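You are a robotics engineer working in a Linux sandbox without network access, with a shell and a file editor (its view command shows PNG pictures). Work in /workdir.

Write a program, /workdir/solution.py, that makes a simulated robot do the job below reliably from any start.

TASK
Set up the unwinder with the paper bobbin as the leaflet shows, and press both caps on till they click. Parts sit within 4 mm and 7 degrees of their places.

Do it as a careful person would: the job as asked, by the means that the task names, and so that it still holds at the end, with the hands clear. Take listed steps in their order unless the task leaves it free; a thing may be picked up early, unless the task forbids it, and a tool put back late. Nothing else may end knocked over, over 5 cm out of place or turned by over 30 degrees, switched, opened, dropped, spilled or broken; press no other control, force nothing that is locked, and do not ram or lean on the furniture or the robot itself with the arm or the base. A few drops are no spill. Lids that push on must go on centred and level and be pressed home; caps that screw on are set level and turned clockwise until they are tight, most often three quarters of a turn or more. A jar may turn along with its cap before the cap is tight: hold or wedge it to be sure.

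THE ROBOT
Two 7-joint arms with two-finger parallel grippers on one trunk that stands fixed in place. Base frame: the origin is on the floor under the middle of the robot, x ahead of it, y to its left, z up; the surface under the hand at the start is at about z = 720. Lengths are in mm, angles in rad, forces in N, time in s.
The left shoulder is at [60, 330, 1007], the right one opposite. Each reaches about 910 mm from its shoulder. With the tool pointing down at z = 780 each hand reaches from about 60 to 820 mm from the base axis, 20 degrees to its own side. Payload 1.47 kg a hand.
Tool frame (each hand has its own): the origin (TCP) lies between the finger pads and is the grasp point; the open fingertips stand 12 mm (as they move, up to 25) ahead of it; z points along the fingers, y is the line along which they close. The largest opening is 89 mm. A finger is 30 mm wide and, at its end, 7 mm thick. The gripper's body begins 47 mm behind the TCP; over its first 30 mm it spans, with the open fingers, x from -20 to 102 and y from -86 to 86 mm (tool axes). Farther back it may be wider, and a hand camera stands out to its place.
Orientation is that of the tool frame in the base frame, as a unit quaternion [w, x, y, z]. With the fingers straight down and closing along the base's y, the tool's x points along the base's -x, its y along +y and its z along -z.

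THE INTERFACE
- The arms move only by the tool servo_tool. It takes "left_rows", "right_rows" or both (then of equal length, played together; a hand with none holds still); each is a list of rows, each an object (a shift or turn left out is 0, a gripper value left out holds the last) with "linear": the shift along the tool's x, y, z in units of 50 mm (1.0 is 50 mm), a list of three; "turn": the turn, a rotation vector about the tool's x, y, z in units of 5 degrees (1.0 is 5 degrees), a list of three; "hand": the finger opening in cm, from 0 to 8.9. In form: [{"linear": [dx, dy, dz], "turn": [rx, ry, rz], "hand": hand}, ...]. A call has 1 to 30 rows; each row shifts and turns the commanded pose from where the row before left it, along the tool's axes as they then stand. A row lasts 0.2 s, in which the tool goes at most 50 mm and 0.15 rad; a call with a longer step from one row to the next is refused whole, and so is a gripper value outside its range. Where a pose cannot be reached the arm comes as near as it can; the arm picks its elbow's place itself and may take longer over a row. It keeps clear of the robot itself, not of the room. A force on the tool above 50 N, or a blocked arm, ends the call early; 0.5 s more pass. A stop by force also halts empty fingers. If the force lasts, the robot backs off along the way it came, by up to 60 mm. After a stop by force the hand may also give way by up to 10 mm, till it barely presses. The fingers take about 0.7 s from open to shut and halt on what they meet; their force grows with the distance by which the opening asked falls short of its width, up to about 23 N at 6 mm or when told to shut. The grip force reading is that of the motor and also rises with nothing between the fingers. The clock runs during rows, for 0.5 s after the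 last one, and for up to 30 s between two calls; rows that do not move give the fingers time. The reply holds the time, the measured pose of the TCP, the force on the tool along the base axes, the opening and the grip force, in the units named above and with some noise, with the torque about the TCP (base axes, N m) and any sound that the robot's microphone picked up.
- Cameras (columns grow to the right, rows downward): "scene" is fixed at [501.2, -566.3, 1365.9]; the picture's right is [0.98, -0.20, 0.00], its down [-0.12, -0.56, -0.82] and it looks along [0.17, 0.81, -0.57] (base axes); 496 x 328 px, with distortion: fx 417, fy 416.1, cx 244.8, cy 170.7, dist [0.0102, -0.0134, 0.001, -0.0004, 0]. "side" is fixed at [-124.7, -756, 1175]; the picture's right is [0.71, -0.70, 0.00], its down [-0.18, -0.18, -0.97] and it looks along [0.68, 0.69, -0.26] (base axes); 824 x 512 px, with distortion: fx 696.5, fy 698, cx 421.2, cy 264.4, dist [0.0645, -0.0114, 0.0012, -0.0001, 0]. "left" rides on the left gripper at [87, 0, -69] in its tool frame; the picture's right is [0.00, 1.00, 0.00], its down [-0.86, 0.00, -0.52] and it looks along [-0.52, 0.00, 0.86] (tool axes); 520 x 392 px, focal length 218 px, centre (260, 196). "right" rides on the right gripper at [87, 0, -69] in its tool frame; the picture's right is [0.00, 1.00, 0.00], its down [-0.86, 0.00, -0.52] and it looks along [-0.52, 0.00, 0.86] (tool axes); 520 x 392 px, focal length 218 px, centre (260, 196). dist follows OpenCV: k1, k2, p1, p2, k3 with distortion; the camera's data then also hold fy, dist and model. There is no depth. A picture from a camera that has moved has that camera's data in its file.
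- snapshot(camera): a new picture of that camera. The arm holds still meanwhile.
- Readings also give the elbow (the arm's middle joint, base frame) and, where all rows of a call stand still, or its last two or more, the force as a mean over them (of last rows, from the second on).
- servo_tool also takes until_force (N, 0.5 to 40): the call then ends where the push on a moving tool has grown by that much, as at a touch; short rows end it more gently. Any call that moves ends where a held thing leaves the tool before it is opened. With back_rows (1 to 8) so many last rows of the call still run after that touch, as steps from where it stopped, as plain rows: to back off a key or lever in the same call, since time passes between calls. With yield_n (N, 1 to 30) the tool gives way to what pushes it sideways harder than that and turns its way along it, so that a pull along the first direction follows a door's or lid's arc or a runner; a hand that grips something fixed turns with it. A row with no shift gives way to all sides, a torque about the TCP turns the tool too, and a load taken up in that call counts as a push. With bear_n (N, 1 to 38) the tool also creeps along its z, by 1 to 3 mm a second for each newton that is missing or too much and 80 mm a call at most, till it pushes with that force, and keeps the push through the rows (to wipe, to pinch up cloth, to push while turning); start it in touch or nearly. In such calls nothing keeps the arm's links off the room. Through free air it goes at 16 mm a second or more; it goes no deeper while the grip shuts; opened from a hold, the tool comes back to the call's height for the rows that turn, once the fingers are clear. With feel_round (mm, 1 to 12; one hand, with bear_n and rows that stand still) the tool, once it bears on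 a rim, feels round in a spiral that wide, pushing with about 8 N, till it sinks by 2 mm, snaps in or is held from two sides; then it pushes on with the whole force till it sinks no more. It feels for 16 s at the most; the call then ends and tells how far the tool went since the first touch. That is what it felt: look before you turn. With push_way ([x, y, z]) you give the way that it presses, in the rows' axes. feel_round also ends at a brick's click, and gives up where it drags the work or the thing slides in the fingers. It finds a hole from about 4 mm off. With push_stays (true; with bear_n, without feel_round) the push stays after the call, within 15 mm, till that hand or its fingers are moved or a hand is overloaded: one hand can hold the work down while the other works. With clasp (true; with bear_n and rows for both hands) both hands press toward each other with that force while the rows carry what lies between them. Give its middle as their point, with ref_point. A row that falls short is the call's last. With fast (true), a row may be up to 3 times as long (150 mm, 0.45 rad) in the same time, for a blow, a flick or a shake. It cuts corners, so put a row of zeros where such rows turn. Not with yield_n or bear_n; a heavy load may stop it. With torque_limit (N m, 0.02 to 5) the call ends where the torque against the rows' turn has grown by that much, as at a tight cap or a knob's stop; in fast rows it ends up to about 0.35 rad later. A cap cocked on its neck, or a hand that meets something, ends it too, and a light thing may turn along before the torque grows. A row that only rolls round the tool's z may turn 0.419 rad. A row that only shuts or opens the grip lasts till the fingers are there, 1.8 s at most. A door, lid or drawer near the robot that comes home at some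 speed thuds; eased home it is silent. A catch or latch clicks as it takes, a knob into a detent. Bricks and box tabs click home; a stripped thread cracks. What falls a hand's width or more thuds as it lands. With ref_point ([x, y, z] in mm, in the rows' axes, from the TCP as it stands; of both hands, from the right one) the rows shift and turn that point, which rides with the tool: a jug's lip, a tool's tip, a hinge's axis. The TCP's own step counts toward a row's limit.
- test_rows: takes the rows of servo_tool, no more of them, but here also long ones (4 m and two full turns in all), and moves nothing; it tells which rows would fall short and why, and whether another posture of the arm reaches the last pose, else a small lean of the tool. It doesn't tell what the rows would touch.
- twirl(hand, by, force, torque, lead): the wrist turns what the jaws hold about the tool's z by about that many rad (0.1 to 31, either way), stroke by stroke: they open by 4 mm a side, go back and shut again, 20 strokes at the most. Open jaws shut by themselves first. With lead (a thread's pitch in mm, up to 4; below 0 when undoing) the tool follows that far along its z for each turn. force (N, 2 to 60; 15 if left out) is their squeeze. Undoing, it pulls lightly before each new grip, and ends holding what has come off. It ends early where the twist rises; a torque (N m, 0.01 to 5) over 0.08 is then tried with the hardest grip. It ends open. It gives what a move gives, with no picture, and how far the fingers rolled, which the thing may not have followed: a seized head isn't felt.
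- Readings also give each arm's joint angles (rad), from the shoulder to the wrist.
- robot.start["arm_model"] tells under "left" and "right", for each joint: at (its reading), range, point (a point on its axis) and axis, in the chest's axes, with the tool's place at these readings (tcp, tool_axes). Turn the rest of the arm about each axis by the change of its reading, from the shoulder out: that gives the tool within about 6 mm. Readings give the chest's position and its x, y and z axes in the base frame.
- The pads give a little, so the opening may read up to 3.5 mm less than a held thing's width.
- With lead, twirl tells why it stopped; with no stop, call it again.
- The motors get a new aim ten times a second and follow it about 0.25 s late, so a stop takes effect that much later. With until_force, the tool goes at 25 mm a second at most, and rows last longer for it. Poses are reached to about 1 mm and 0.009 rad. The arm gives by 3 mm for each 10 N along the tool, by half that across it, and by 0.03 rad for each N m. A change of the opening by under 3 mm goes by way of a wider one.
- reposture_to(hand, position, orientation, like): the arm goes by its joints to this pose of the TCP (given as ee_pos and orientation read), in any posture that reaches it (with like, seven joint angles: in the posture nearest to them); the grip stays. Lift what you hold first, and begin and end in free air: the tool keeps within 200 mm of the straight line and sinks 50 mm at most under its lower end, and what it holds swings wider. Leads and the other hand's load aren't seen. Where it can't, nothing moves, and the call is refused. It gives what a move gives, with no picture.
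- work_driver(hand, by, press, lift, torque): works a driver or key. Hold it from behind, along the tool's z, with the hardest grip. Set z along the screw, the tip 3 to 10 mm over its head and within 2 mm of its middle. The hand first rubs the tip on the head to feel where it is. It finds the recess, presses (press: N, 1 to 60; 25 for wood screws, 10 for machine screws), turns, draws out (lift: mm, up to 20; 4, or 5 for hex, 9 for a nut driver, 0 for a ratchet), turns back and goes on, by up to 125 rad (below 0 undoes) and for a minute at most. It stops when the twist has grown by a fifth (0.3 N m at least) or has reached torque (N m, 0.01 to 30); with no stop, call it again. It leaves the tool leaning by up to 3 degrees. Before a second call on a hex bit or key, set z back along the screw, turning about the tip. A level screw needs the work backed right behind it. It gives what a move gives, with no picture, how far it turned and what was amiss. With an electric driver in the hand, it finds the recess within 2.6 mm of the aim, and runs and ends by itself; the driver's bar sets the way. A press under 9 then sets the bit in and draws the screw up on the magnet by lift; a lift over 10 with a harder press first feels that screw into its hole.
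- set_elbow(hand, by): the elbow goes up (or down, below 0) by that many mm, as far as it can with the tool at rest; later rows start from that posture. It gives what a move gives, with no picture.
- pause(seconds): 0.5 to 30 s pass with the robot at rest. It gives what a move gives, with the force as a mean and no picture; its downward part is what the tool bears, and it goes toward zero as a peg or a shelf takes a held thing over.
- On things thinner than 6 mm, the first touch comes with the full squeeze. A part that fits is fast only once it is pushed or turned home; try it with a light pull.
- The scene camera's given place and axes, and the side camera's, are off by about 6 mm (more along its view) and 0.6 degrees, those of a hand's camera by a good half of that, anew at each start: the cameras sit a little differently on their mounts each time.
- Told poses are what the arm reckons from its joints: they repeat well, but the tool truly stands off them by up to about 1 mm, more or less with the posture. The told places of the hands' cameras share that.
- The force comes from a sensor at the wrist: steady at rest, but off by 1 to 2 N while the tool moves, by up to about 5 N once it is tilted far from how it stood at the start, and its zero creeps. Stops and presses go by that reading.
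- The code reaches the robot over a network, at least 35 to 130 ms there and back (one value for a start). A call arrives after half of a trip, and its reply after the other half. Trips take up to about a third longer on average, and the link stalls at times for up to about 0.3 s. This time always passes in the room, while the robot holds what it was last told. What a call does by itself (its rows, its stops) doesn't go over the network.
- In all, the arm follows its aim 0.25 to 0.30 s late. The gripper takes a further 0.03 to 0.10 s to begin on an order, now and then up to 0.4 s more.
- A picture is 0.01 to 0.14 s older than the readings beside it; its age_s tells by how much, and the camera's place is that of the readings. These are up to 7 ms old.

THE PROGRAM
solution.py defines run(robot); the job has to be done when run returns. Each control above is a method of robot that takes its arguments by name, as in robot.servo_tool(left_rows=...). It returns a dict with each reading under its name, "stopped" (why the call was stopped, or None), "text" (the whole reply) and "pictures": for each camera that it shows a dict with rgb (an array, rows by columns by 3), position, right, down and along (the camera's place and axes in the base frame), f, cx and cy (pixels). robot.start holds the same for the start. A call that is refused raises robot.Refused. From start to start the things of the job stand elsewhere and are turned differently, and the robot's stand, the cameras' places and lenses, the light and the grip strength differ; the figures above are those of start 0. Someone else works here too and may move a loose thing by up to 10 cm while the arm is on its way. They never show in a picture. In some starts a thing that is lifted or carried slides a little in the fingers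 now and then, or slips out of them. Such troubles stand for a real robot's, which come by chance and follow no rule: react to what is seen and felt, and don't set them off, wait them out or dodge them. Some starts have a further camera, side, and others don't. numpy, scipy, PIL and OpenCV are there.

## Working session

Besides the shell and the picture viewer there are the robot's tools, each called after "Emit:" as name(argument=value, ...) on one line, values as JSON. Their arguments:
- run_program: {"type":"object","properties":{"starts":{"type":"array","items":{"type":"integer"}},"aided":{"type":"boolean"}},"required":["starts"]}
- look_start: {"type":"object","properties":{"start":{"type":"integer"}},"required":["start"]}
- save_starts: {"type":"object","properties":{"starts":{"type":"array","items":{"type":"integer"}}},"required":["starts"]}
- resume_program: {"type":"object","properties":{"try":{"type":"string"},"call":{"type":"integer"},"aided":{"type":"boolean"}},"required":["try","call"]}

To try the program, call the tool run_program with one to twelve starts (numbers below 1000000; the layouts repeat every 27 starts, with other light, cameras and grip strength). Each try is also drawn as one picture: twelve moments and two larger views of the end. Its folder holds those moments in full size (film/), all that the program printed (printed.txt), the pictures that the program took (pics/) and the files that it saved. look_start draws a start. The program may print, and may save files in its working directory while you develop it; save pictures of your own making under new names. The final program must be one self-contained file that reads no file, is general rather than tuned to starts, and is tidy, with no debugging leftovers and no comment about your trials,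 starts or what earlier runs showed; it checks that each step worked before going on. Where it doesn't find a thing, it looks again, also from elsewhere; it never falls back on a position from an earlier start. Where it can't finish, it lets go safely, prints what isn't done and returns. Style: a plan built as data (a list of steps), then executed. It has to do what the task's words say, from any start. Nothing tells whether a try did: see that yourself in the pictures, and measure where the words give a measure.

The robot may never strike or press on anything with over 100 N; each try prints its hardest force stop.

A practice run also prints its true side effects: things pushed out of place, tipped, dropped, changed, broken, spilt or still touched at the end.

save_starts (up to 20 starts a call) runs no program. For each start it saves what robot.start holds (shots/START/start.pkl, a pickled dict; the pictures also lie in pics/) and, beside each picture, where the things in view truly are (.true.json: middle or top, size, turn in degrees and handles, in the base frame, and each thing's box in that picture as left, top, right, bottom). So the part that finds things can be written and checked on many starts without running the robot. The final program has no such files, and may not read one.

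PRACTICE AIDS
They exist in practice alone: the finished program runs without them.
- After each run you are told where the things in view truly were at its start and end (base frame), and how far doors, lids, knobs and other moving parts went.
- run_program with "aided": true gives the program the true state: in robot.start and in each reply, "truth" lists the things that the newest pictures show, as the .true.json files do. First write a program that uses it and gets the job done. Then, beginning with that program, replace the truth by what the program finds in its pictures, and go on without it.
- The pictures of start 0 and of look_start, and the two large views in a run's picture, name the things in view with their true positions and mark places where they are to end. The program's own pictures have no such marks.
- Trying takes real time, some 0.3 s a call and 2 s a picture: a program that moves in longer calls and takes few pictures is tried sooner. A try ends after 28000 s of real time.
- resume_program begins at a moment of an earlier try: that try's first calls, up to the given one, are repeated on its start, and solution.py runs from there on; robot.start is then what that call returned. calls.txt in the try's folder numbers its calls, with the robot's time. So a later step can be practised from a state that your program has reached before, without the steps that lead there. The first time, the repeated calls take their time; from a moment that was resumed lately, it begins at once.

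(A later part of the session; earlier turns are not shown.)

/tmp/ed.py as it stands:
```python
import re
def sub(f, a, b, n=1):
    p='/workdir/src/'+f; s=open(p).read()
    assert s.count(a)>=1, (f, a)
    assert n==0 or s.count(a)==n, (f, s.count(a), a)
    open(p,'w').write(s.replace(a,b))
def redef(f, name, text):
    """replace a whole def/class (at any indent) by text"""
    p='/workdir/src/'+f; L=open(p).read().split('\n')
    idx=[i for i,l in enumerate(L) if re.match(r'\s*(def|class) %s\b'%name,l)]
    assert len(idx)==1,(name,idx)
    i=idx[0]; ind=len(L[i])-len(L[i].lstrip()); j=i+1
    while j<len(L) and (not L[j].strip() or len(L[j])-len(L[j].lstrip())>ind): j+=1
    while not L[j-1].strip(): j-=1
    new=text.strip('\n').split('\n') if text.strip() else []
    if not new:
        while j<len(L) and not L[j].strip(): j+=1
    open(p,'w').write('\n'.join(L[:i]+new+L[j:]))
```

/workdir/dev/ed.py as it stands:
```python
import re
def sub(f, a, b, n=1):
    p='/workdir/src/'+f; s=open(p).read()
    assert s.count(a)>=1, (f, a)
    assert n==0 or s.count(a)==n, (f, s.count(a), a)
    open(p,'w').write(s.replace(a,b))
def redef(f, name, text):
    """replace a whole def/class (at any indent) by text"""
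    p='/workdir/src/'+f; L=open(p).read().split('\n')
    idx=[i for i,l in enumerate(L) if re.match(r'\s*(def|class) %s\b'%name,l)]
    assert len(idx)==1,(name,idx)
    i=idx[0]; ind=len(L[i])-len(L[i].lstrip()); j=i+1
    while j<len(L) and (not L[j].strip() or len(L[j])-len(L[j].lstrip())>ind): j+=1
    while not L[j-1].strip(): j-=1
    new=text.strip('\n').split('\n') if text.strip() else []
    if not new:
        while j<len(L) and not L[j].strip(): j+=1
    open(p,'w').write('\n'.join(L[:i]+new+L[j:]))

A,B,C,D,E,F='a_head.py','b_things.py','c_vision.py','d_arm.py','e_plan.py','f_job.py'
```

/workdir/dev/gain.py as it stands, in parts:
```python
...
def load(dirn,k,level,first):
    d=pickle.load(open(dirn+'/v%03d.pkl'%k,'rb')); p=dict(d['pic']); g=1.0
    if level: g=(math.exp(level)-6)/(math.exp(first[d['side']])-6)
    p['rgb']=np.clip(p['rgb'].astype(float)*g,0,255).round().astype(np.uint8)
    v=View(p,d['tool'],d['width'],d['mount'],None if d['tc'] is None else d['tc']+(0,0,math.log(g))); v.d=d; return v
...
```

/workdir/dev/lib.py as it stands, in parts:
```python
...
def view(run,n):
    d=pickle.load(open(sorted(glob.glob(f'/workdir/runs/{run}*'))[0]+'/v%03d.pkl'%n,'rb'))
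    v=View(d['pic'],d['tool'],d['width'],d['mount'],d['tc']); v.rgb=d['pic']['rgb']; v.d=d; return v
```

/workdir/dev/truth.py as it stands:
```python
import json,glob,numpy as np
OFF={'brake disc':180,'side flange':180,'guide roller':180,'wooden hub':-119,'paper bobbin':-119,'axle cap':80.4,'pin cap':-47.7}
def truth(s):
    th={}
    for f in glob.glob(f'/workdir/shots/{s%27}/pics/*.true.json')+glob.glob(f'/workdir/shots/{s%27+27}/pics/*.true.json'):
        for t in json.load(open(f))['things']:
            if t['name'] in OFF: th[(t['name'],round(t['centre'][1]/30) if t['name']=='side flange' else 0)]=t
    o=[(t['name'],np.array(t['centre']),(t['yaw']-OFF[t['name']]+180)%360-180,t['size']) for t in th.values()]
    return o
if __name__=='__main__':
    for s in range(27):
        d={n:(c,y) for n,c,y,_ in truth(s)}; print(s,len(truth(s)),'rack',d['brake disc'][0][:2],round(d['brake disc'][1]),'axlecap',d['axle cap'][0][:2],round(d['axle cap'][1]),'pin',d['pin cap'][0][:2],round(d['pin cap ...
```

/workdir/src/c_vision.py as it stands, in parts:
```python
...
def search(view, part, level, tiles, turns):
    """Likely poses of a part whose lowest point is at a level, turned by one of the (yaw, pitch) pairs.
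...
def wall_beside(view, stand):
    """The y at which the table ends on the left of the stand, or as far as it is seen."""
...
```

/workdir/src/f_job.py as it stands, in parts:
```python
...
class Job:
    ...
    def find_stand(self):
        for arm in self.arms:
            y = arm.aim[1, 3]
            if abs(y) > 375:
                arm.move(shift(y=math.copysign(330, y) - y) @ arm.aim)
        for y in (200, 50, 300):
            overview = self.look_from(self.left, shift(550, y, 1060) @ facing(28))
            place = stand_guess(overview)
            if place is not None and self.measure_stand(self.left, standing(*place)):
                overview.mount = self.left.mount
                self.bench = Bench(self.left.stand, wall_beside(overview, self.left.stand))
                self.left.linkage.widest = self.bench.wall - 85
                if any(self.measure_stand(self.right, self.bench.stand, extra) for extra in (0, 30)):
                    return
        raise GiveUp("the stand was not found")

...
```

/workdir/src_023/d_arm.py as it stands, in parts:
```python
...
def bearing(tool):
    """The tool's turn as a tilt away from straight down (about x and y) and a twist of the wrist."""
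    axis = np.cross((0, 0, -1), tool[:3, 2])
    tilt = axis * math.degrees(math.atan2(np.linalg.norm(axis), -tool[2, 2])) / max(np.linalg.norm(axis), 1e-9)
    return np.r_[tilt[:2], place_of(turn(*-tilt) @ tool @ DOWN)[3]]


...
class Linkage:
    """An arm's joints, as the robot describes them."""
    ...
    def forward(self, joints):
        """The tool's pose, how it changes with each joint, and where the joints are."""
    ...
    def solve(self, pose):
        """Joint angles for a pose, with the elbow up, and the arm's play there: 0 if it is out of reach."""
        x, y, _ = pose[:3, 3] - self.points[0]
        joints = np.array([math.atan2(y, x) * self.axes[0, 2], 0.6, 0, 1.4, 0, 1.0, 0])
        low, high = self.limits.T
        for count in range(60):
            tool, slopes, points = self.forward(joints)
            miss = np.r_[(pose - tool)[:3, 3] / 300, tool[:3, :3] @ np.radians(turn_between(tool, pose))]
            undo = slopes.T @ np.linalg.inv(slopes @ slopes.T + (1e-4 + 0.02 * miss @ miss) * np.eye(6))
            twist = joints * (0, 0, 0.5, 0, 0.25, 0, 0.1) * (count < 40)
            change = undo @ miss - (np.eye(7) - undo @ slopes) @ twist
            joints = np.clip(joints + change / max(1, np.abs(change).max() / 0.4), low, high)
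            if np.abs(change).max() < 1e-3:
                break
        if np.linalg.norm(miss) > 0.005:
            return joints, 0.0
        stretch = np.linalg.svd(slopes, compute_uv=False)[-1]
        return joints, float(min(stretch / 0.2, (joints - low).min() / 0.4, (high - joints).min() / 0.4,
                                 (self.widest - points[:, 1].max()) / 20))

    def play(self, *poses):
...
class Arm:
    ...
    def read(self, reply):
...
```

```bash
cd /workdir && ls -lt dev | head -30; cat dev/x4.py 2>/dev/null || cat dev/x2.py; grep -n 'hardest press' runs/026_start129/log.txt | tail -1 | cut -c150-600; grep -o 'hardest press[^|]*' runs/026_start129/log.txt | sort | uniq -c
```

```text
total 204
-rw-r--r-- 1 agent agent 1843 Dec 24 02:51 hubs.py
-rw-r--r-- 1 agent agent 2579 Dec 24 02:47 gain.py
-rw-r--r-- 1 agent agent  870 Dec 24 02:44 t129.py
-rw-r--r-- 1 agent agent  900 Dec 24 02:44 tc.py
-rw-r--r-- 1 agent agent 1334 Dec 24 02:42 cams.py
-rw-r--r-- 1 agent agent 3846 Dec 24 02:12 dbg.py
-rw-r--r-- 1 agent agent 2993 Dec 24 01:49 x4.py
-rw-r--r-- 1 agent agent 1614 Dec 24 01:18 cover.py
-rw-r--r-- 1 agent agent  794 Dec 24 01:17 x3.py
-rw-r--r-- 1 agent agent 1503 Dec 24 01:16 x2.py
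-rw-r--r-- 1 agent agent 1944 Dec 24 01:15 col.py
-rw-r--r-- 1 agent agent  430 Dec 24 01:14 mos.py
-rw-r--r-- 1 agent agent  517 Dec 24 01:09 x1.py
-rw-r--r-- 1 agent agent 1058 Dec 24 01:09 slips.py
-rw-r--r-- 1 agent agent 1163 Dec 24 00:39 t2.py
-rw-r--r-- 1 agent agent  791 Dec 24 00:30 sw.py
-rw-r--r-- 1 agent agent 2170 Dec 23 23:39 t9.py
-rw-r--r-- 1 agent agent 1747 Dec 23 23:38 why.py
-rw-r--r-- 1 agent agent 1741 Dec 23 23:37 replay.py
-rw-r--r-- 1 agent agent  889 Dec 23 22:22 ed.py
-rw-r--r-- 1 agent agent 1459 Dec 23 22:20 drops.py
-rw-r--r-- 1 agent agent 1023 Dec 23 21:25 st.py
-rw-r--r-- 1 agent agent 2162 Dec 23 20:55 t7.py
-rw-r--r-- 1 agent agent  811 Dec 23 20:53 crop.py
-rw-r--r-- 1 agent agent  684 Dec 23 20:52 sv.py
-rw-r--r-- 1 agent agent 1622 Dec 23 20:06 t6.py
-rw-r--r-- 1 agent agent 1456 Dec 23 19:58 t5.py
-rw-r--r-- 1 agent agent 1568 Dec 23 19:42 drop.py
-rw-r--r-- 1 agent agent 1724 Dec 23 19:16 sizes.py

def wall2(part, lean, side, share, squeeze):
    half = share * part.bore
    inner, slope = math.sqrt(part.bore ** 2 / 4 - half ** 2), math.radians(2 * lean)
    width = part.radius - inner
    pose = corner(half * math.sin(slope) - part.length / 2, -half * math.cos(slope), lean, width)
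    return Grip(shift(x=side * (inner + width / 2 + 1)) @ pose, width, ALL_ROUND, 0.45 * part.bore, 1.0, 0, shut=max(0, width - squeeze))

def run(robot):
    try: test(robot)
    except Exception as e: print('ERR', repr(e))

def test(robot):
    import random
    job = Job(robot); job.find_stand()
    for side in ("right", "left"): job.survey(side)
    b = job.bench; arm = job.left
    thing = [t for t in b.loose if t.part is FLANGE][-1]
    way = b.direct([arm], PLAN[1], thing); assert job.pick(way)
    home = carry(b.stand, (-50, -135, 0))
    def lay(way):
        opts = []
        for pitch, yaw, roll in product((-25, 25), (0, 180, 30, -30), (0, 25)):
            spot = standing(*home[:2], TABLE + FLANGE.height(pitch), yaw, pitch) @ turn(y=-roll)
            tool = spot @ inverse(job.held)
            if handy(tool) and b.room(tool, 20, b.obstacles(way.thing)) > 20: opts.append((way.arm.linkage.play(tool, shift(z=140) @ tool), spot))
        spot = choose(opts)[1]
        job.put_down(way, spot, standing(*home[:2], TABLE + 4.5, 0, 90))
    lay(way)
    rng = random.Random(int(b.stand[1, 3] * 100))
    sets = [(45, s, q) for s in (0.27, 0.2) for q in (99, 3.5, 2.0)]
    order = sets * 2; rng.shuffle(order)
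    for lean, share, squeeze in order:
        thing.known = False; stage = 'find'; way = None
        try:
            job.hunt(thing)
            if not thing.flat:
                way = b.picks_to_move(job.arms, thing)[0]; job.pick(way)
                lay(way); job.hunt(thing)
            grips = [wall2(FLANGE, lean, side, share, squeeze) for side in (1, -1)]
            picks = [w for _, w in sorted((b.picks(a, thing, g, thing.ends) for g in grips for a in job.arms), key=lambda e: -e[0]) if w]
            way = b.aside(picks, [home[:2], home[:2] + (30, 0), home[:2] + (0, 20)], lambda r: True)
            if way is None: print('no way'); break
            stage = 'pick'
            if not job.pick(way): print('moved'); continue
            a = way.arm; w0 = a.width; stage = 'raise'; up = a.aim
            job.bring(way, way.spot @ inverse(job.held), 25); w1 = a.width; stage = 'hold'
            a.move(shift(x=60) @ a.aim, a.aim, step=25); job.check_grip(way); stage = 'back'
            flat = shift(*(home[:2] - way.place[:2, 3]), TABLE + 4.5 - way.place[2, 3]) @ way.place
            job.put_down(way, flat, flat); stage = 'OK'
            print(lean, share, squeeze, stage, w0, w1)
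        except Trouble as e:
            print(lean, share, squeeze, 'FAIL', stage)
            if way: way.thing.known = False
            job.held = None
            with suppress(Trouble): job.busy.retreat(40)
        except GiveUp as e:
            print(e); break
: 53 N
      1 hardest press of base, trunk or arm so far: 48 N
    271 hardest press of base, trunk or arm so far: 53 N
```

```bash
cd /workdir && f=runs/026_start129/log.txt; grep 'stand ' $f; awk '($1>=509 && $1<=545) || ($1>=681 && $1<=700) || ($1>=824 && $1<=850)' $f | grep -v view | sed 's/hardest press of base, trunk or arm so far//; s/the commanded pose is now the measured one//; s/array//g' | cut -c1-200
```

```text
  20.9 stand left [705.5  56.3 720.8   0. ] [ 3.7  0.5 -1.2] 0.9
  37.3 stand right [705.1  55.6 720.8  -0. ] [ 0.2 -1.1 -0.9] 0.91
 509.2    . l [600.9 296.8 977.8] F [-1.   0.6  0.3] w 88.8 j [ 0.1 -0.  -0.   2.3 -0.1  0.5  0.1]  
 509.2 spots 240 13 6
 512.6    . l [707.9 345.9 980.1] F [-0.8 -0.8  0.2] w 88.8 j [ 0.5  0.9 -0.4  1.  -0.7  1.6  1.9]  
 514.7    . l [707.6 345.9 818.3] F [-0.5 -1.   0.8] w 60.7 j [ 0.5  1.1 -0.4  1.  -0.7  1.4  2.1]  
 516.7    . l [673.6 391.6 809.5] F [-0.3 -0.6  0.4] w 60.7 j [ 0.3  0.8 -0.3  1.5 -0.6  1.1  2.1]  
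 516.7 hover side flange left [41.3  2.  92.7] 0.0 [704.3 442.2 729.7   6.6  85.4] [-0.6  0.2  0.2] [-1.  -0.   0.1] 0.45 true [-0.4 -0.8  0. ] (0, 0, 0)
 518.6    . l [671.8 409.9 791.2] F [-0.1 -0.3  0.1] w 60.7 j [ 0.3  0.8 -0.3  1.5 -0.6  1.   2.1]  
 522.5    . l [671.  439.  757.7] F [-0.3 -0.3  0. ] w 60.7 j [ 0.2  0.9 -0.3  1.5 -0.6  0.9  2.1]  
 523.7    . l [671.  438.9 757.8] F [-0.4 -0.5  0.1] w 60.7 j [ 0.2  0.9 -0.3  1.5 -0.6  0.9  2.1]  
 524.8    . l [671.  438.9 757.9] F [-0.2 -0.4  0.4] w 52.9 j [ 0.2  0.9 -0.3  1.5 -0.6  0.9  2.1]  
 524.8 gripped 52.9 54.43 [ 0.4  0.4 -0.1]
 526.6    . l [671.  438.7 772.9] F [-0.1 -0.5 -0.6] w 52.9 j [ 0.2  0.8 -0.3  1.5 -0.6  1.   2.1]  
 528.2    . l [671.2 438.7 802.9] F [-0.4 -0.4 -0.1] w 51.4 j [ 0.3  0.8 -0.3  1.5 -0.6  1.   2. ]  
 528.2 route 7.36 52.76
 532.8    . l [677.4 214.6 816. ] F [1.6 1.4 1.1] w 51.4 j [-0.2  1.2  0.4  0.8  0.3  1.6  1. ]  the left forearm leant on something, up to 48 N | : 48 N
 532.8 not arrived [ 1.8 -2.6  7.2] [ 0.1 -0.5 -0.4]
 532.8 in hand [-1.5  0.  -2.2] [ 5.1 -0.   0.7] 0.02 true [-77.5 107.2  13.4]
 535.4    . l [677.6 212.9 814.1] F [1.  0.6 1. ] w 51.4 j [-0.2  1.2  0.4  0.8  0.3  1.6  1. ] stopped in row 3 (left hand): the arm was blocked (forearm on something outside);  the left forearm lean
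 535.4 down [ 2.  -4.3 30.3] [1.  0.6 1. ]
 536.4    . l [677.9 215.2 815. ] F [1.3 1.4 0.8] w 57.0 j [-0.2  1.2  0.4  0.8  0.3  1.6  1. ]  the left forearm leant on something, up to 27 N | : 53 N
 537.5    . l [683.  217.5 822.1] F [1.5 1.1 0.6] w 57.0 j [-0.2  1.2  0.4  0.8  0.3  1.6  1. ] stopped in row 3 (left hand): the arm was blocked (forearm on something outside);  the left forearm lean
 537.5 TROUBLE the left arm was stopped in row 3 (left hand): the arm was blocked (forearm on something outside); 
 539.4    . l [688.3 214.4 845.3] F [1.6 1.3 0.8] w 57.0 j [-0.2  1.2  0.4  0.7  0.3  1.6  1. ] stopped in row 3 (left hand): the arm was blocked (forearm on something outside);  the left forearm lean
 541.5    . l [656.8 219.9 980.3] F [1.6 1.1 0.9] w 57.0 j [-0.2  0.9  0.4  0.9  0.4  1.8  1.1]  : 53 N
 543.8    . l [652.6 177.  979.7] F [-1.3  0.5  0.5] w 57.0 j [ 0.3  0.2 -0.1  2.  -0.3  0.5  0.5]  : 53 N
 681.6    . l [716.3 414.3 761.1] F [-2.1  0.1  0.7] w 52.2 j [-0.1  0.7 -0.1  1.7 -1.9  0.2  2.2]  : 53 N
 681.6 gripped 52.2 54.43 [ 0.3 -0.  -0.5]
 683.4    . l [716.4 414.3 775. ] F [-2.  -0.4  0.2] w 51.4 j [-0.1  0.7 -0.1  1.8 -1.8  0.2  2.2]  : 53 N
 685.1    . l [716.7 414.1 805.6] F [-2.  -0.2  0.1] w 51.4 j [-0.1  0.6 -0.1  1.8 -1.7  0.2  2. ]  : 53 N
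 685.1 route 7.52 52.76
 690.0    . l [707.4 241.5 852.6] F [-0.1  1.3 -0.1] w 51.4 j [-0.7  0.7  0.8  1.9 -0.   0.4  1.7] stopped in row 18 (left hand): the arm was blocked;  the left forearm leant on something, up to 55 N 
 690.0 TROUBLE the left arm was stopped in row 18 (left hand): the arm was blocked; 
 690.0 route 0.0 51.91
 694.6    . l [716.5 413.8 785.9] F [-1.8 -0.3  0.3] w 51.4 j [ 0.2  0.7 -0.4  1.8 -1.7  0.   2.2]  : 53 N
 694.6 in hand [-4.1 -0.   0.1] [-2.   0.   1.4] 0.3 true [ 1.8 25.8 -1. ]
 698.0    . l [716.2 414.1 770.8] F [-1.9 -0.4  0. ] w 51.4 j [ 0.2  0.8 -0.4  1.7 -1.8  0.   2.3]  : 53 N
 824.0    . l [672.  461.2 755.4] F [-2.  -0.7  0.1] w 52.9 j [ 0.1  0.7 -0.2  1.9 -1.8  0.5  2.5]  : 53 N
 824.0 gripped 52.9 54.43 [ 0.5 -0.1 -0.1]
 825.9    . l [671.8 460.9 770.1] F [-2.  -0.6 -0.9] w 52.9 j [ 0.1  0.7 -0.2  1.9 -1.8  0.5  2.5]  : 53 N
 827.5    . l [671.3 461.1 799.7] F [-2.2 -0.3 -0.4] w 52.9 j [ 0.1  0.6 -0.2  1.9 -1.7  0.5  2.4]  : 53 N
 827.5 route 7.16 52.76
 832.1    . l [655.9 224.1 811.7] F [ 0.3  1.4 -0.4] w 52.9 j [-0.6  0.8  0.7  1.7  0.2  0.8  1.4]  : 53 N
 832.1 in hand [ 0.8  0.  -0.6] [ 0.6 -0.  -0.6] 0.55 true [ 0.7  0.8 -1.3]
 835.9    . l [656.6 223.  797.8] F [ 0.1  1.3 -0.4] w 52.9 j [-0.5  0.8  0.7  1.7  0.2  0.8  1.4]  : 53 N
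 838.4    . l [657.2 223.4 788.6] F [0.5 1.1 0.6] w 52.9 j [-0.5  0.8  0.7  1.7  0.2  0.8  1.4] FELT e row's line, as far along as the tool got : 53 N
 838.4 down [0.1 0.4 0.4] [0.5 1.1 0.6]
 839.4    . l [657.2 223.4 788.5] F [0.3 1.  0.3] w 58.8 j [-0.5  0.8  0.7  1.7  0.2  0.8  1.4]  : 53 N
 840.9    . l [657.  234.9 788.6] F [0.2 1.3 0.6] w 58.8 j [-0.5  0.8  0.7  1.7  0.2  0.8  1.4]  : 53 N
 842.7    . l [654.4 254.9 828.5] F [ 0.3  1.5 -0.4] w 58.8 j [-0.6  0.7  0.7  1.7  0.2  0.9  1.4] stopped in row 7 (left hand): the arm was blocked (forearm on something outside);  the left forearm l
 842.7 TROUBLE the left arm was stopped in row 7 (left hand): the arm was blocked (forearm on something outside); 
 843.9    . l [650.5 254.2 836.8] F [0.2 0.8 0.5] w 58.5 j [-0.6  0.7  0.7  1.7  0.2  0.9  1.4] stopped in row 3 (left hand): the arm was blocked (forearm on something outside);  the left forearm lean
 846.3    . l [650.9 255.4 980.1] F [0.2 1.2 0.6] w 58.8 j [-0.6  0.5  0.7  1.5  0.3  1.2  1.5]  the left forearm leant on something, up to 16 N | : 53 N
 848.3    . l [652.6 196.7 980.3] F [-1.4  0.4  0.4] w 58.8 j [ 0.3  0.1 -0.   2.  -0.3  0.4  0.4]  : 53 N
 849.8    . l [652.2 196.2 934.5] F [-1.3  0.5  0.1] w 88.8 j [ 0.3  0.2 -0.1  2.1 -0.3  0.3  0.5]  : 53 N
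```

```bash
cd /workdir && cat > /tmp/a.py <<'EOF'
exec(open('/workdir/dev/lib.py').read())
import re
d=pickle.load(open('/workdir/shots/0/start.pkl','rb')); L=Linkage(d,'left')
print(L.points, L.limits.T)
for j in ([-0.2,1.2,0.4,0.8,0.3,1.6,1.],[-0.2,0.9,0.4,0.9,0.4,1.8,1.1],[-0.7,0.7,0.8,1.9,-0.,0.4,1.7],[-0.6,0.8,0.7,1.7,0.2,0.8,1.4],[-0.6,0.7,0.7,1.7,0.2,0.9,1.4]):
    t,_,p=L.forward(np.array(j)); s,pl=L.solve(t)
    print('tool',t[:3,3],bearing(t),'elbow',p[3],'wrist',p[5],'| solved',s,pl,L.forward(s)[2][3],L.forward(s)[2][5])
v=view('026_start129',1); v.mount=view('026_start129',11).mount; print(wall_beside(v,view('026_start129',11).d['stand']))
EOF
python3 /tmp/a.py; grep -l 'leant on' runs/*/log.txt; grep -h -o 'the [a-z ]* leant on[^|]*' runs/02*/log.txt | sed 's/[0-9]* N//' | sort | uniq -c
```

```text
[[  60.2  330.  1007. ]
 [  60.2  330.  1007. ]
 [ -28.3  210.3 1259.4]
 [  18.6  220.4 1280.6]
 [ 349.5  336.9 1297.4]
 [ 349.5  336.9 1297.4]
 [ 419.2  367.  1200.4]] [[-3.05 -2.02 -3.05 -0.05 -3.05 -1.66 -3.05]
 [ 3.05  2.06  3.05  3.16  3.05  3.11  3.05]]
tool [673.5  202.75 807.88] [-38.82  23.63  58.57] elbow [ 349.06  367.73 1068.12] wrist [ 695.4   361.72 1010.17] | solved [-0.1   1.18  0.16  0.79  0.5   1.64  0.93] 0.6505404055065834 [ 350.03  351.73 1071.2 ] [ 696.39  357.51 1013.3 ]
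tool [632.77 179.31 968.03] [-38.13  27.37  55.34] elbow [ 318.64  361.56 1151.27] wrist [ 669.28  345.13 1162.55] | solved [-0.08  0.88  0.13  0.89  0.58  1.85  1.03] 0.8325830724466136 [ 318.61  342.92 1154.15] [ 669.62  340.89 1166.02]
tool [686.42 260.64 834.44] [-25.98 -19.37 103.68] elbow [ 250.21  440.84 1207.53] wrist [ 535.5   353.58 1022.21] | solved [-0.13  0.53  0.17  1.85  0.76  0.54  1.2 ] 1.5528887059309815 [ 252.32  345.34 1233.83] [ 545.37  322.92 1041.56]
tool [656.82 238.39 805.73] [-35.69  -1.55  92.06] elbow [ 275.84  436.59 1182.33] wrist [ 576.21  369.11 1013.29] | solved [-0.16  0.67  0.15  1.67  0.68  0.93  1.12] 1.7579603948616132 [ 281.32  357.14 1204.39] [ 583.38  352.78 1025.25]
tool [647.56 240.65 845.51] [-33.49   0.32  88.81] elbow [ 260.41  426.03 1205.23] wrist [ 573.84  367.49 1057.98] | solved [-0.12  0.58  0.11  1.67  0.63  1.02  1.14] 1.7733018909145983 [ 263.97  349.88 1223.06] [ 579.23  351.87 1068.28]
540.3319909257261
runs/014_start24/log.txt
runs/018_start111/log.txt
runs/018_start113/log.txt
runs/026_start126/log.txt
runs/026_start129/log.txt
runs/026_start132/log.txt
      4 the commanded pose is now the measured one the left forearm leant on something, up to 
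     16 the commanded pose is now the measured one the left forearm leant on something, up to  
      1 the commanded pose is now the measured one the left wrist leant on something, up to 
      2 the left forearm leant on something, up to 
     16 the left forearm leant on something, up to  
      1 the left wrist leant on something, up to 
```

```bash
cd /workdir && cat > dev/lean.py <<'EOF'
exec(open('/workdir/dev/lib.py').read())
import re
d=pickle.load(open('/workdir/shots/0/start.pkl','rb')); L=Linkage(d,'left')
free=[];hit=[]
for f in sorted(glob.glob('/workdir/runs/01[4-9]*/log.txt')+glob.glob('/workdir/runs/02*/log.txt')):
    txt=open(f).read(); m=re.search(r'stand left \[ *[\d.]+ +([\d.]+)',txt)
    if not m: continue
    sy=float(m.group(1)); last=False
    for l in txt.split('\n'):
        m=re.match(r' *([\d.]+) +\. l \[(.*?)\].* j \[(.*?)\](.*)',l)
        if not m: continue
        t,_,p=L.forward(np.array(m.group(3).split(),float)); row=np.r_[p[3]-(0,sy+480,0),p[5]-(0,sy+480,0)]
        if 'leant' in l:
            if not last: print(f[14:26],m.group(1),round(sy),'elbow',row[:3].round(),'wrist',row[3:].round(),bearing(t).round(),m.group(3),'blocked' in l, re.search(r'left (\w+) leant',l).group(1))
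            hit.append(row)
        else: free.append(row)
        last='leant' in l
F=np.array(free); print(len(F))
for lo,hi in ((950,1050),(1050,1100),(1100,1150),(1150,1200),(1200,1250),(1250,1400)):
    s=F[(F[:,2]>=lo)&(F[:,2]<hi)]
    if len(s): print('elbow z',lo,hi,len(s),[r.round().tolist() for r in s[np.argsort(-s[:,1])[:2]]])
EOF
python3 dev/lean.py; python3 - <<'EOF'
from PIL import Image
W=Image.new('RGB',(824+496,512))
W.paste(Image.open('/workdir/runs/026_start129/pics/000_scene.png').convert('RGB'),(0,0))
import os
for s in ('026_start129','026_start132','024_start123'):
    f=f'/workdir/runs/{s}/pics/000_side.png'
    if os.path.exists(f): W.paste(Image.open(f).convert('RGB'),(496,0)); print(s); break
W.save('/workdir/m1.png')
EOF
```

```text
014_start24/ 159.0 56 elbow [  97.    1. 1217.] wrist [ 269. -231. 1018.] [-32. -31.  13.]  1.5 -0.8 -1.4  2.9  0.8 -0.3 -0.7 False forearm
018_start111 201.5 57 elbow [ 312. -112. 1135.] wrist [ 572. -256.  947.] [-38. -39. -41.] -0.5  1.   0.8  1.7  1.8  0.1 -2.7 False forearm
018_start113 188.5 57 elbow [ 110. -191. 1300.] wrist [ 342. -120. 1046.] [ -5. -56.  -6.] -0.1  0.  -0.2  2.6 -0.7 -0.5  0.4 False forearm
026_start126 713.5 107 elbow [ 288. -114. 1135.] wrist [ 550. -223.  927.] [-24. -55.  15.] -0.7  1.   0.8  1.8 -0.3 -0.3  0.1 True forearm
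026_start126 734.9 107 elbow [ 322. -153. 1104.] wrist [ 562. -279.  881.] [-25. -50.  16.] -0.5  1.1  0.7  1.7 -0.2 -0.3  0.1 True forearm
026_start126 820.1 107 elbow [ 288. -114. 1135.] wrist [ 550. -223.  927.] [-19. -61.  23.] -0.7  1.   0.8  1.8 -0.2 -0.4  0.1 True forearm
026_start126 961.9 107 elbow [ 288. -114. 1135.] wrist [ 550. -223.  927.] [-19. -61.  23.] -0.7  1.   0.8  1.8 -0.2 -0.4  0.1 True forearm
026_start126 983.3 107 elbow [ 322. -157. 1107.] wrist [ 565. -310.  905.] [-31. -51.  14.] -0.5  1.1  0.8  1.7 -0.2 -0.3  0.1 False forearm
026_start126 1065.0 107 elbow [ 301. -134. 1132.] wrist [ 521. -256.  887.] [-25. -51.  16.] -0.6  1.   0.7  1.9 -0.3 -0.4  0.2 False forearm
026_start126 1114.7 107 elbow [ 301. -134. 1132.] wrist [ 547. -240.  904.] [-22. -57.  12.] -0.6  1.   0.7  1.8 -0.3 -0.4  0.1 False forearm
026_start126 1209.5 107 elbow [ 288. -114. 1135.] wrist [ 550. -223.  927.] [-24. -55.  15.] -0.7  1.   0.8  1.8 -0.3 -0.3  0.1 True forearm
026_start126 1236.0 107 elbow [ 301. -138. 1135.] wrist [ 574. -255.  947.] [-24. -58.  17.] -0.6  1.   0.8  1.7 -0.2 -0.3  0.1 True forearm
026_start126 1316.8 107 elbow [ 301. -134. 1132.] wrist [ 547. -240.  904.] [-22. -57.  18.] -0.6  1.   0.7  1.8 -0.3 -0.4  0.2 False forearm
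026_start126 1360.3 107 elbow [ 301. -134. 1132.] wrist [ 547. -240.  904.] [-19. -57.  19.] -0.6  1.   0.7  1.8 -0.2 -0.4  0.1 True forearm
026_start126 1387.7 107 elbow [ 288. -114. 1135.] wrist [ 550. -223.  927.] [-22. -55.  21.] -0.7  1.   0.8  1.8 -0.2 -0.3  0.1 True forearm
026_start126 1484.8 107 elbow [ 274. -107. 1149.] wrist [ 575. -265. 1060.] [-22. -56.  17.] -0.8  1.   1.2  1.7  1.1 -0.3 -1.3 True forearm
026_start126 1513.0 107 elbow [ 301. -138. 1135.] wrist [ 574. -255.  947.] [-24. -58.  17.] -0.6  1.   0.8  1.7 -0.2 -0.3  0.1 True forearm
026_start129 532.8 56 elbow [ 349. -169. 1068.] wrist [ 695. -175. 1010.] [-39.  24.  59.] -0.2  1.2  0.4  0.8  0.3  1.6  1.  False forearm
026_start129 690.0 56 elbow [ 250.  -95. 1208.] wrist [ 536. -183. 1022.] [-26. -19. 104.] -0.7  0.7  0.8  1.9 -0.   0.4  1.7 True forearm
026_start129 842.7 56 elbow [ 260. -110. 1205.] wrist [ 574. -169. 1058.] [-33.   0.  89.] -0.6  0.7  0.7  1.7  0.2  0.9  1.4 True forearm
026_start132 1224.6 57 elbow [  81. -197. 1304.] wrist [ 289. -136. 1027.] [ -2. -58.   2.] -0.2 -0.1 -0.1  2.8 -0.5 -0.6  0.3 True forearm
026_start132 1405.1 57 elbow [  50.  -36. 1251.] wrist [ 351.  -74. 1073.] [  3. -65.   4.]  1.2 -0.6 -1.5  2.5 -3.   0.4  2.4 True wrist
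026_start132 1620.4 57 elbow [ 108. -186. 1300.] wrist [ 332.  -92. 1046.] [  1. -56.   0.] -0.2 -0.  -0.2  2.6 -0.7 -0.5  0.4 True forearm
026_start132 1737.5 57 elbow [ 110. -191. 1300.] wrist [ 342. -119. 1046.] [ -2. -57.   1.] -0.2  0.  -0.1  2.6 -0.6 -0.5  0.4 True forearm
026_start132 1952.7 57 elbow [ 110. -191. 1300.] wrist [ 342. -119. 1046.] [ -5. -56.  -6.] -0.1  0.  -0.2  2.6 -0.7 -0.5  0.4 False forearm
12222
elbow z 950 1050 15 [[290.0, -392.0, 1035.0, 565.0, -611.0, 1033.0], [290.0, -392.0, 1035.0, 565.0, -611.0, 1033.0]]
elbow z 1050 1100 147 [[342.0, -151.0, 1084.0, 536.0, -383.0, 904.0], [342.0, -151.0, 1084.0, 536.0, -383.0, 904.0]]
elbow z 1100 1150 432 [[288.0, -113.0, 1135.0, 550.0, -222.0, 927.0], [288.0, -113.0, 1135.0, 550.0, -222.0, 927.0]]
elbow z 1150 1200 1829 [[116.0, -35.0, 1199.0, 342.0, -169.0, 966.0], [265.0, -88.0, 1188.0, 513.0, -232.0, 984.0]]
elbow z 1200 1250 4576 [[59.0, -49.0, 1221.0, 312.0, -251.0, 1355.0], [59.0, -49.0, 1221.0, 312.0, -251.0, 1355.0]]
elbow z 1250 1400 5210 [[48.0, -62.0, 1267.0, 377.0, -183.0, 1297.0], [60.0, -66.0, 1269.0, 354.0, -259.0, 1282.0]]
026_start129
```

View /workdir/m1.png

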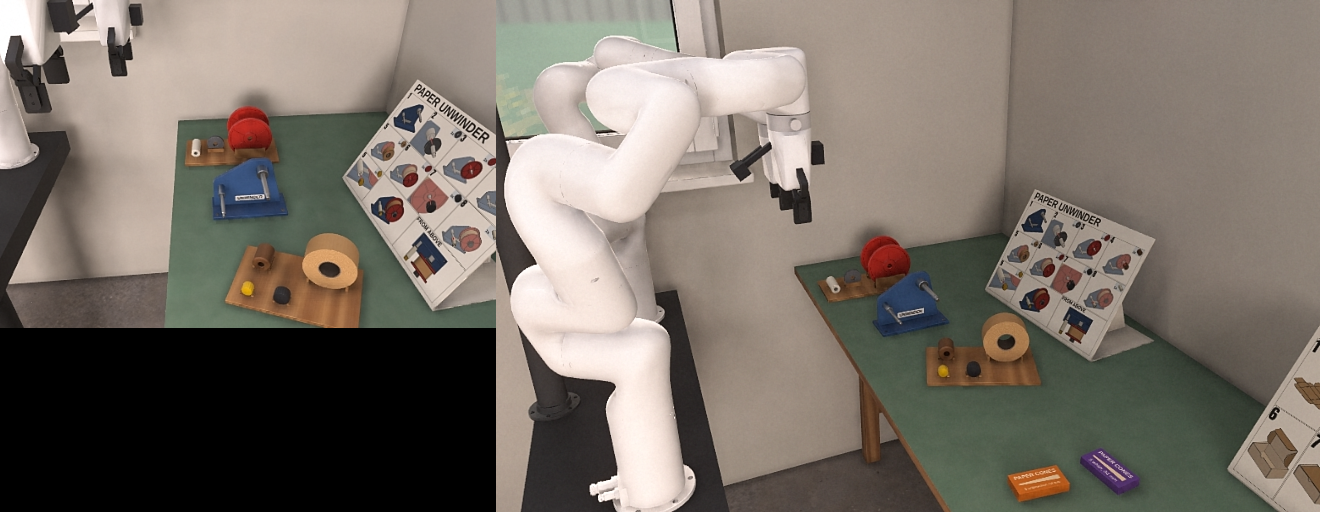

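```bash
cd /workdir && cat > dev/elbow.py <<'EOF'
exec(open('/workdir/dev/lib.py').read())
import re
d=pickle.load(open('/workdir/shots/0/start.pkl','rb')); L=Linkage(d,'left')
R={}
for f in sorted(glob.glob('/workdir/runs/01[78]*/log.txt')+glob.glob('/workdir/runs/02*/log.txt')):
    txt=open(f).read(); m=re.search(r'stand left \[ *[\d.]+ +([\d.]+)',txt)
    if not m: continue
    sy=float(m.group(1))
    for l in txt.split('\n'):
        m=re.match(r' *([\d.]+) +\. l \[(.*?)\].* j \[(.*?)\](.*)',l)
        if not m or (m.group(3),round(sy/50)) in R: continue
        j=np.array(m.group(3).split(),float); t,_,p=L.forward(j)
        if t[2,2]>-0.3 or abs(bearing(t)[2])>150: continue
        s,pl=L.solve(t); q=L.forward(s)[2]
        R[m.group(3),round(sy/50)]=(bearing(t)[0],bearing(t)[1],p[3,1]-q[3,1],q[3,1]-sy-480,q[5,1]-sy-480,p[3,1]-sy-480,'leant' in l,pl,q[5,0])
A=np.array(list(R.values())); print(len(A)); np.save('/tmp/elb.npy',A)
for lo,hi in ((-70,-30),(-30,-20),(-20,-15),(-15,-10),(-10,-5),(-5,5),(5,15),(15,70)):
    s=A[(A[:,0]>=lo)&(A[:,0]<hi)]
    print(lo,hi,len(s),np.percentile(s[:,2],[5,50,90,99,100]).round(),'leant',int(s[:,6].sum()))
print(A[A[:,6]>0].round())
EOF
python3 dev/elbow.py
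```

```text
3490
-70 -30 140 [-127.   -2.    5.   80.  205.] leant 7
-30 -20 142 [-38.  -0.  15. 144. 163.] leant 9
-20 -15 30 [-15.   2. 102. 152. 161.] leant 2
-15 -10 154 [-15.   1.  11.  68.  84.] leant 0
-10 -5 157 [ -9.   3.  44. 133. 144.] leant 0
-5 5 1851 [-13.   5.  36. 118. 172.] leant 7
5 15 297 [ -4.   5.  60. 143. 181.] leant 0
15 70 719 [ -8.   2.  15. 150. 206.] leant 1
[[ -38.  -39.  -60.  -53. -215. -112.    1.    1.  506.]
 [ -47.  -37.  -72.  -28. -231. -100.    1.    1.  470.]
 [  -5.  -56.  -64. -127. -176. -191.    1.    1.  337.]
 [ -24.  -55.    3. -118. -212. -114.    1.    1.  552.]
 [ -25.  -50.    3. -156. -266. -153.    1.    1.  563.]
 [ -19.  -61.   24. -138. -188. -114.    1.    1.  555.]
 [ -31.  -51.    4. -162. -295. -157.    1.    1.  568.]
 [ -25.  -51.   14. -148. -236. -134.    1.    1.  525.]
 [ -22.  -57.   18. -151. -215. -134.    1.    1.  552.]
 [ -24.  -58.    5. -143. -238. -138.    1.    1.  577.]
 [ -19.  -57.   18. -152. -212. -134.    1.    1.  550.]
 [ -22.  -55.    5. -119. -207. -114.    1.    1.  551.]
 [ -27.  -52.    3. -141. -259. -139.    1.    2.  556.]
 [ -22.  -56.   12. -119. -210. -107.    1.    1.  544.]
 [ -39.   24.   16. -185. -179. -169.    1.    1.  696.]
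 [ -39.   18.   12. -181. -165. -169.    1.    0.  700.]
 [ -26.  -19.   96. -191. -213.  -95.    1.    2.  545.]
 [ -33.    0.   76. -186. -184. -110.    1.    2.  579.]
 [ -34.   -2.   55. -190. -169. -135.    1.    2.  575.]
 [  -2.  -58.    1. -198. -135. -197.    1.    1.  289.]
 [  49.  -34.    0. -255. -378. -255.    1.    2.  457.]
 [   3.  -65.  130. -167. -126.  -36.    1.    1.  299.]
 [  -5.  -63.  144. -199. -139.  -54.    1.    1.  287.]
 [   1.  -56.  -62. -124. -149. -186.    1.    1.  332.]
 [  -2.  -57.    0. -191. -119. -191.    1.    1.  342.]
 [  -3.  -55.  -44. -147. -170. -191.    1.    1.  357.]]
```

```bash
cd /workdir && cat dev/t2.py; sed -i 's/self.bench.wall - 85/self.bench.wall - 165/' src/f_job.py; grep -n widest src/*.py dev/*.py
```

```text
exec(open('/workdir/dev/lib.py').read())
import json,types
from multiprocessing import Pool
stands=json.load(open('/workdir/dev/stands.json'))
d=pickle.load(open('/workdir/shots/0/start.pkl','rb'))
def log_reply(*a): pass
R=types.SimpleNamespace(start=d); arms=[Arm(R,h) for h in('left','right')]
def job(s):
    y=round((stands[str(s)][1]-6)/50)*50+5.7
    B=Bench(standing(705,y,720,0),y+483); B.loose=[Loose(PARTS[n],standing(c[0],c[1],TRAY+PARTS[n].radius,(yaw+90)%180-90)) for n,c,yaw,_ in truth(s)]
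    B.loose.sort(key=lambda t:-t.pose[1,3])
    arms[0].linkage.widest=B.wall-85; out=[]; t=time.time()
    for st in PLAN:
        th=[x for x in B.loose if x.part is st.part][-1]
        w=B.direct(arms,st,th)
        if w is None: out.append('NONE             ')
        else:
            b=bearing(w.tool)
            out.append('%s%3d,%3d,%4d/%2d %.1f'%(w.arm.side[0],*b,w.roll,min(B.pick_play(w),B.put_play(w,st,B.lying(th)))))
        B.loose.remove(th); B.mounted.append(st)
    return ' '.join(['%2d'%s,'%3d'%y,'|'.join(out),str(round(time.time()-t,1))])
with Pool(2) as P:
    for l in P.map(job,list(map(int,sys.argv[1:])) or range(27)): print(l)
src/c_vision.py:194:def attitudes(part, widest=90, pitches=(0,)):
src/c_vision.py:198:            (np.arange(-widest, widest + 1, fine) if pitch == 0 else np.arange(0, 360 if pitch < 90 else 1, 3 * fine))]
src/d_arm.py:51:        self.widest = math.inf      # the y that no joint may pass
src/d_arm.py:87:                                 (self.widest - points[:, 1].max()) / 20))
src/f_job.py:55:                self.left.linkage.widest = self.bench.wall - 165
dev/cover.py:16:    part=PLAN[k].part; b=Bench(shift(705,sy,720),sy+480); b.mounted=PLAN[:k]; arms[0].linkage.widest=b.wall-85
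dev/t2.py:12:    arms[0].linkage.widest=B.wall-85; out=[]; t=time.time()
```

```bash
cd /workdir && python3 dev/t2.py | sed 's/ [0-9.]*$//' > /tmp/p85.txt; sed -i 's/wall-85/wall-165/' dev/t2.py dev/cover.py; python3 dev/t2.py | sed 's/ [0-9.]*$//' > /tmp/p165.txt; diff /tmp/p85.txt /tmp/p165.txt
```

```text
1c1
<  0 155 l-12,-21, -29/25 1.0|l-12,-21, -29/25 1.0|NONE             |r  5,-24,  11/25 1.0|l-12,-21, -29/25 1.0|r  0,  0, -77/25 1.0|l  0,  0,-119/25 1.0|r  0,  0, -78/25 1.0
---
>  0 155 l -2, -4, -29/25 1.0|l-12,-21, -29/25 1.0|NONE             |r  5,-24,  11/25 1.0|l -7,-13, -29/25 1.0|r  0,  0, -77/25 1.0|l  0,  0,-119/25 1.0|r  0,  0, -78/25 1.0
3,4c3,4
<  2 105 l-11,-22, -28/25 1.0|l-11,-22, -28/25 1.0|r  0,  0, -84/25 1.0|r  2,-24,   6/25 1.0|l-11,-22, -28/25 1.0|r  4,  0, -83/25 1.0|l  0,  0,-118/25 1.0|r  0,  0, -84/25 1.0
<  3  55 l -1,-14,  -7/25 1.0|l -3,-24,  -7/25 1.0|r  0,  0, -83/25 1.0|r  3,-24,   6/25 1.0|l -3,-24,  -7/25 1.0|r  0, -7, -83/25 1.0|l  0,  0, -97/25 1.0|r  0,  0, -83/25 1.0
---
>  2 105 l -2, -4, -28/25 1.0|l-11,-22, -28/25 1.0|r  0,  0, -84/25 1.0|r  2,-24,   6/25 1.0|l -7,-13, -28/25 1.0|r  4,  0, -83/25 1.0|l  4, -2,-118/25 1.0|r  0,  0, -84/25 1.0
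>  3  55 l -1,-14,  -7/25 1.0|l -3,-24,  -7/25 1.0|r  0,  0, -83/25 1.0|r  3,-24,   6/25 1.0|l  0, -4,  -7/25 1.0|r  0, -7, -83/25 1.0|l  0,  0, -97/25 1.0|r  0,  0, -83/25 1.0
12,13c12,13
< 11 205 l -8,-23, -20/25 1.0|l -8,-23, -20/25 1.0|r  0,  0, -82/45 1.0|r  3,-24,   7/35 1.0|l -8,-23, -20/25 1.0|r  0,  0, -82/35 1.0|l  0,  0,-110/35 1.0|r  0,  0, -82/25 1.0
< 12  55 l-13,-20, -34/25 1.0|l-13,-20, -34/25 1.0|r  0,  0, -97/25 1.0|r -3,-24,  -7/25 1.0|l-13,-20, -34/25 1.0|r  0,  0, -97/25 1.0|l  0,  0,-124/25 1.0|r  0,  0, -97/25 1.0
---
> 11 205 l -5,-14, -20/25 1.0|l -8,-23, -20/25 1.0|r  0,  0, -82/45 1.0|r  3,-24,   7/35 1.0|l -5,-14, -20/25 1.0|r  0,  0, -82/35 1.0|l  0,  0,-110/35 1.0|r  0,  0, -82/25 1.0
> 12  55 l -2, -4, -34/25 1.0|l-13,-20, -34/25 1.0|r  0,  0, -97/25 1.0|r -3,-24,  -7/25 1.0|l -8,-12, -34/25 1.0|r  0,  0, -97/25 1.0|l  4, -2,-124/25 1.0|r  0,  0, -97/25 1.0
16,17c16,17
< 15 105 l  0,-14,   0/25 1.0|l  0,-25,   0/25 1.0|r  0,  0, -68/25 1.0|r  9,-23,  22/25 1.0|l  0,-25,   0/25 1.0|r  0,  0, -67/25 1.0|l  0,  0, -90/25 1.0|r  0,  0, -68/25 1.0
< 16  55 l-10,-22, -24/25 1.0|l-10,-22, -24/25 1.0|r  0,  0,-109/25 1.0|r -8,-23, -19/25 1.0|l-10,-22, -24/25 1.0|r  0,  0,-108/25 1.0|l  0,  0,-114/25 1.0|r  0,  0,-109/25 1.0
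---
> 15 105 l  0,-14,   0/25 1.0|l  0,-25,   0/25 1.0|r  0,  0, -68/25 1.0|r  9,-23,  22/25 1.0|l  0,-25,   0/25 0.8|r  0,  0, -67/25 1.0|l  0,  0, -90/25 1.0|r  0,  0, -68/25 1.0
> 16  55 l -6,-13, -24/25 1.0|l-10,-22, -24/25 1.0|r  0,  0,-109/25 1.0|r -8,-23, -19/25 1.0|l -6,-13, -24/25 1.0|r  0,  0,-108/25 1.0|l  4, -2,-114/25 1.0|r  0,  0,-109/25 1.0
22c22
< 21  55 l  0,-14,  -2/25 1.0|l  0,-24,  -2/25 1.0|r  0,  0,-112/25 1.0|r -9,-23, -22/25 1.0|l  0,-24,  -2/25 1.0|r  0,  0,-111/25 1.0|l  0,  0, -92/25 1.0|r  0,  0,-111/25 1.0
---
> 21  55 l  0,-14,  -2/25 1.0|l  0,-24,  -2/25 1.0|r  0,  0,-112/25 1.0|r -9,-23, -22/25 1.0|l  0,  4,  -1/25 0.7|r  0,  0,-111/25 1.0|l  0,  0, -92/25 1.0|r  0,  0,-111/25 1.0
26c26
< 25 205 l-12,-21, -31/25 1.0|l-12,-21, -31/25 1.0|r 14, -4,-108/25 1.0|r-13,-42, -18/35 1.0|l-12,-21, -31/25 1.0|r  9, -2,-107/25 1.0|l  0,  0,-121/35 1.0|r  0,  0,-108/25 1.0
---
> 25 205 l -2, -4, -31/25 1.0|l-12,-21, -31/25 1.0|r 14, -4,-108/25 1.0|r-13,-42, -18/35 1.0|l -7,-12, -31/25 1.0|r  9, -2,-107/25 1.0|l  4, -2,-121/25 1.0|r  0,  0,-108/25 1.0
```

```bash
cd /workdir && cat > /tmp/e4.py <<'EOF'
exec(open('/workdir/dev/ed.py').read())
sub(D,"        self.widest = math.inf      # the y that no joint may pass\n","        self.wall = math.inf        # the y of a wall on its left\n")
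sub(D,'''        return joints, float(min(stretch / 0.2, (joints - low).min() / 0.4, (high - joints).min() / 0.4,
                                 (self.widest - points[:, 1].max()) / 20))
''','''        # Short of the table the wall is not seen, and a sill or a frame may stand out of it.
        room = self.wall - np.where(points[:, 0] > 450, 85, 165) - points[:, 1]
        return joints, float(min(stretch / 0.2, (joints - low).min() / 0.4, (high - joints).min() / 0.4, room.min() / 20))
''')
sub(F,"self.left.linkage.widest = self.bench.wall - 165","self.left.linkage.wall = self.bench.wall")
EOF
python3 /tmp/e4.py; sed -i 's/linkage.widest=\([bB]\).wall-165/linkage.wall=\1.wall/' dev/t2.py dev/cover.py; python3 dev/t2.py | sed 's/ [0-9.]*$//' > /tmp/p165.txt; diff /tmp/p85.txt /tmp/p165.txt
```

```text
3c3
<  2 105 l-11,-22, -28/25 1.0|l-11,-22, -28/25 1.0|r  0,  0, -84/25 1.0|r  2,-24,   6/25 1.0|l-11,-22, -28/25 1.0|r  4,  0, -83/25 1.0|l  0,  0,-118/25 1.0|r  0,  0, -84/25 1.0
---
>  2 105 l -7,-13, -28/25 1.0|l-11,-22, -28/25 1.0|r  0,  0, -84/25 1.0|r  2,-24,   6/25 1.0|l-11,-22, -28/25 1.0|r  4,  0, -83/25 1.0|l  0,  0,-118/25 1.0|r  0,  0, -84/25 1.0
13c13
< 12  55 l-13,-20, -34/25 1.0|l-13,-20, -34/25 1.0|r  0,  0, -97/25 1.0|r -3,-24,  -7/25 1.0|l-13,-20, -34/25 1.0|r  0,  0, -97/25 1.0|l  0,  0,-124/25 1.0|r  0,  0, -97/25 1.0
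---
> 12  55 l -2, -4, -34/25 1.0|l-13,-20, -34/25 1.0|r  0,  0, -97/25 1.0|r -3,-24,  -7/25 1.0|l -8,-12, -34/25 1.0|r  0,  0, -97/25 1.0|l  4, -2,-124/25 1.0|r  0,  0, -97/25 1.0
17c17
< 16  55 l-10,-22, -24/25 1.0|l-10,-22, -24/25 1.0|r  0,  0,-109/25 1.0|r -8,-23, -19/25 1.0|l-10,-22, -24/25 1.0|r  0,  0,-108/25 1.0|l  0,  0,-114/25 1.0|r  0,  0,-109/25 1.0
---
> 16  55 l -6,-13, -24/25 1.0|l-10,-22, -24/25 1.0|r  0,  0,-109/25 1.0|r -8,-23, -19/25 1.0|l -6,-13, -24/25 1.0|r  0,  0,-108/25 1.0|l  4, -2,-114/25 1.0|r  0,  0,-109/25 1.0
```

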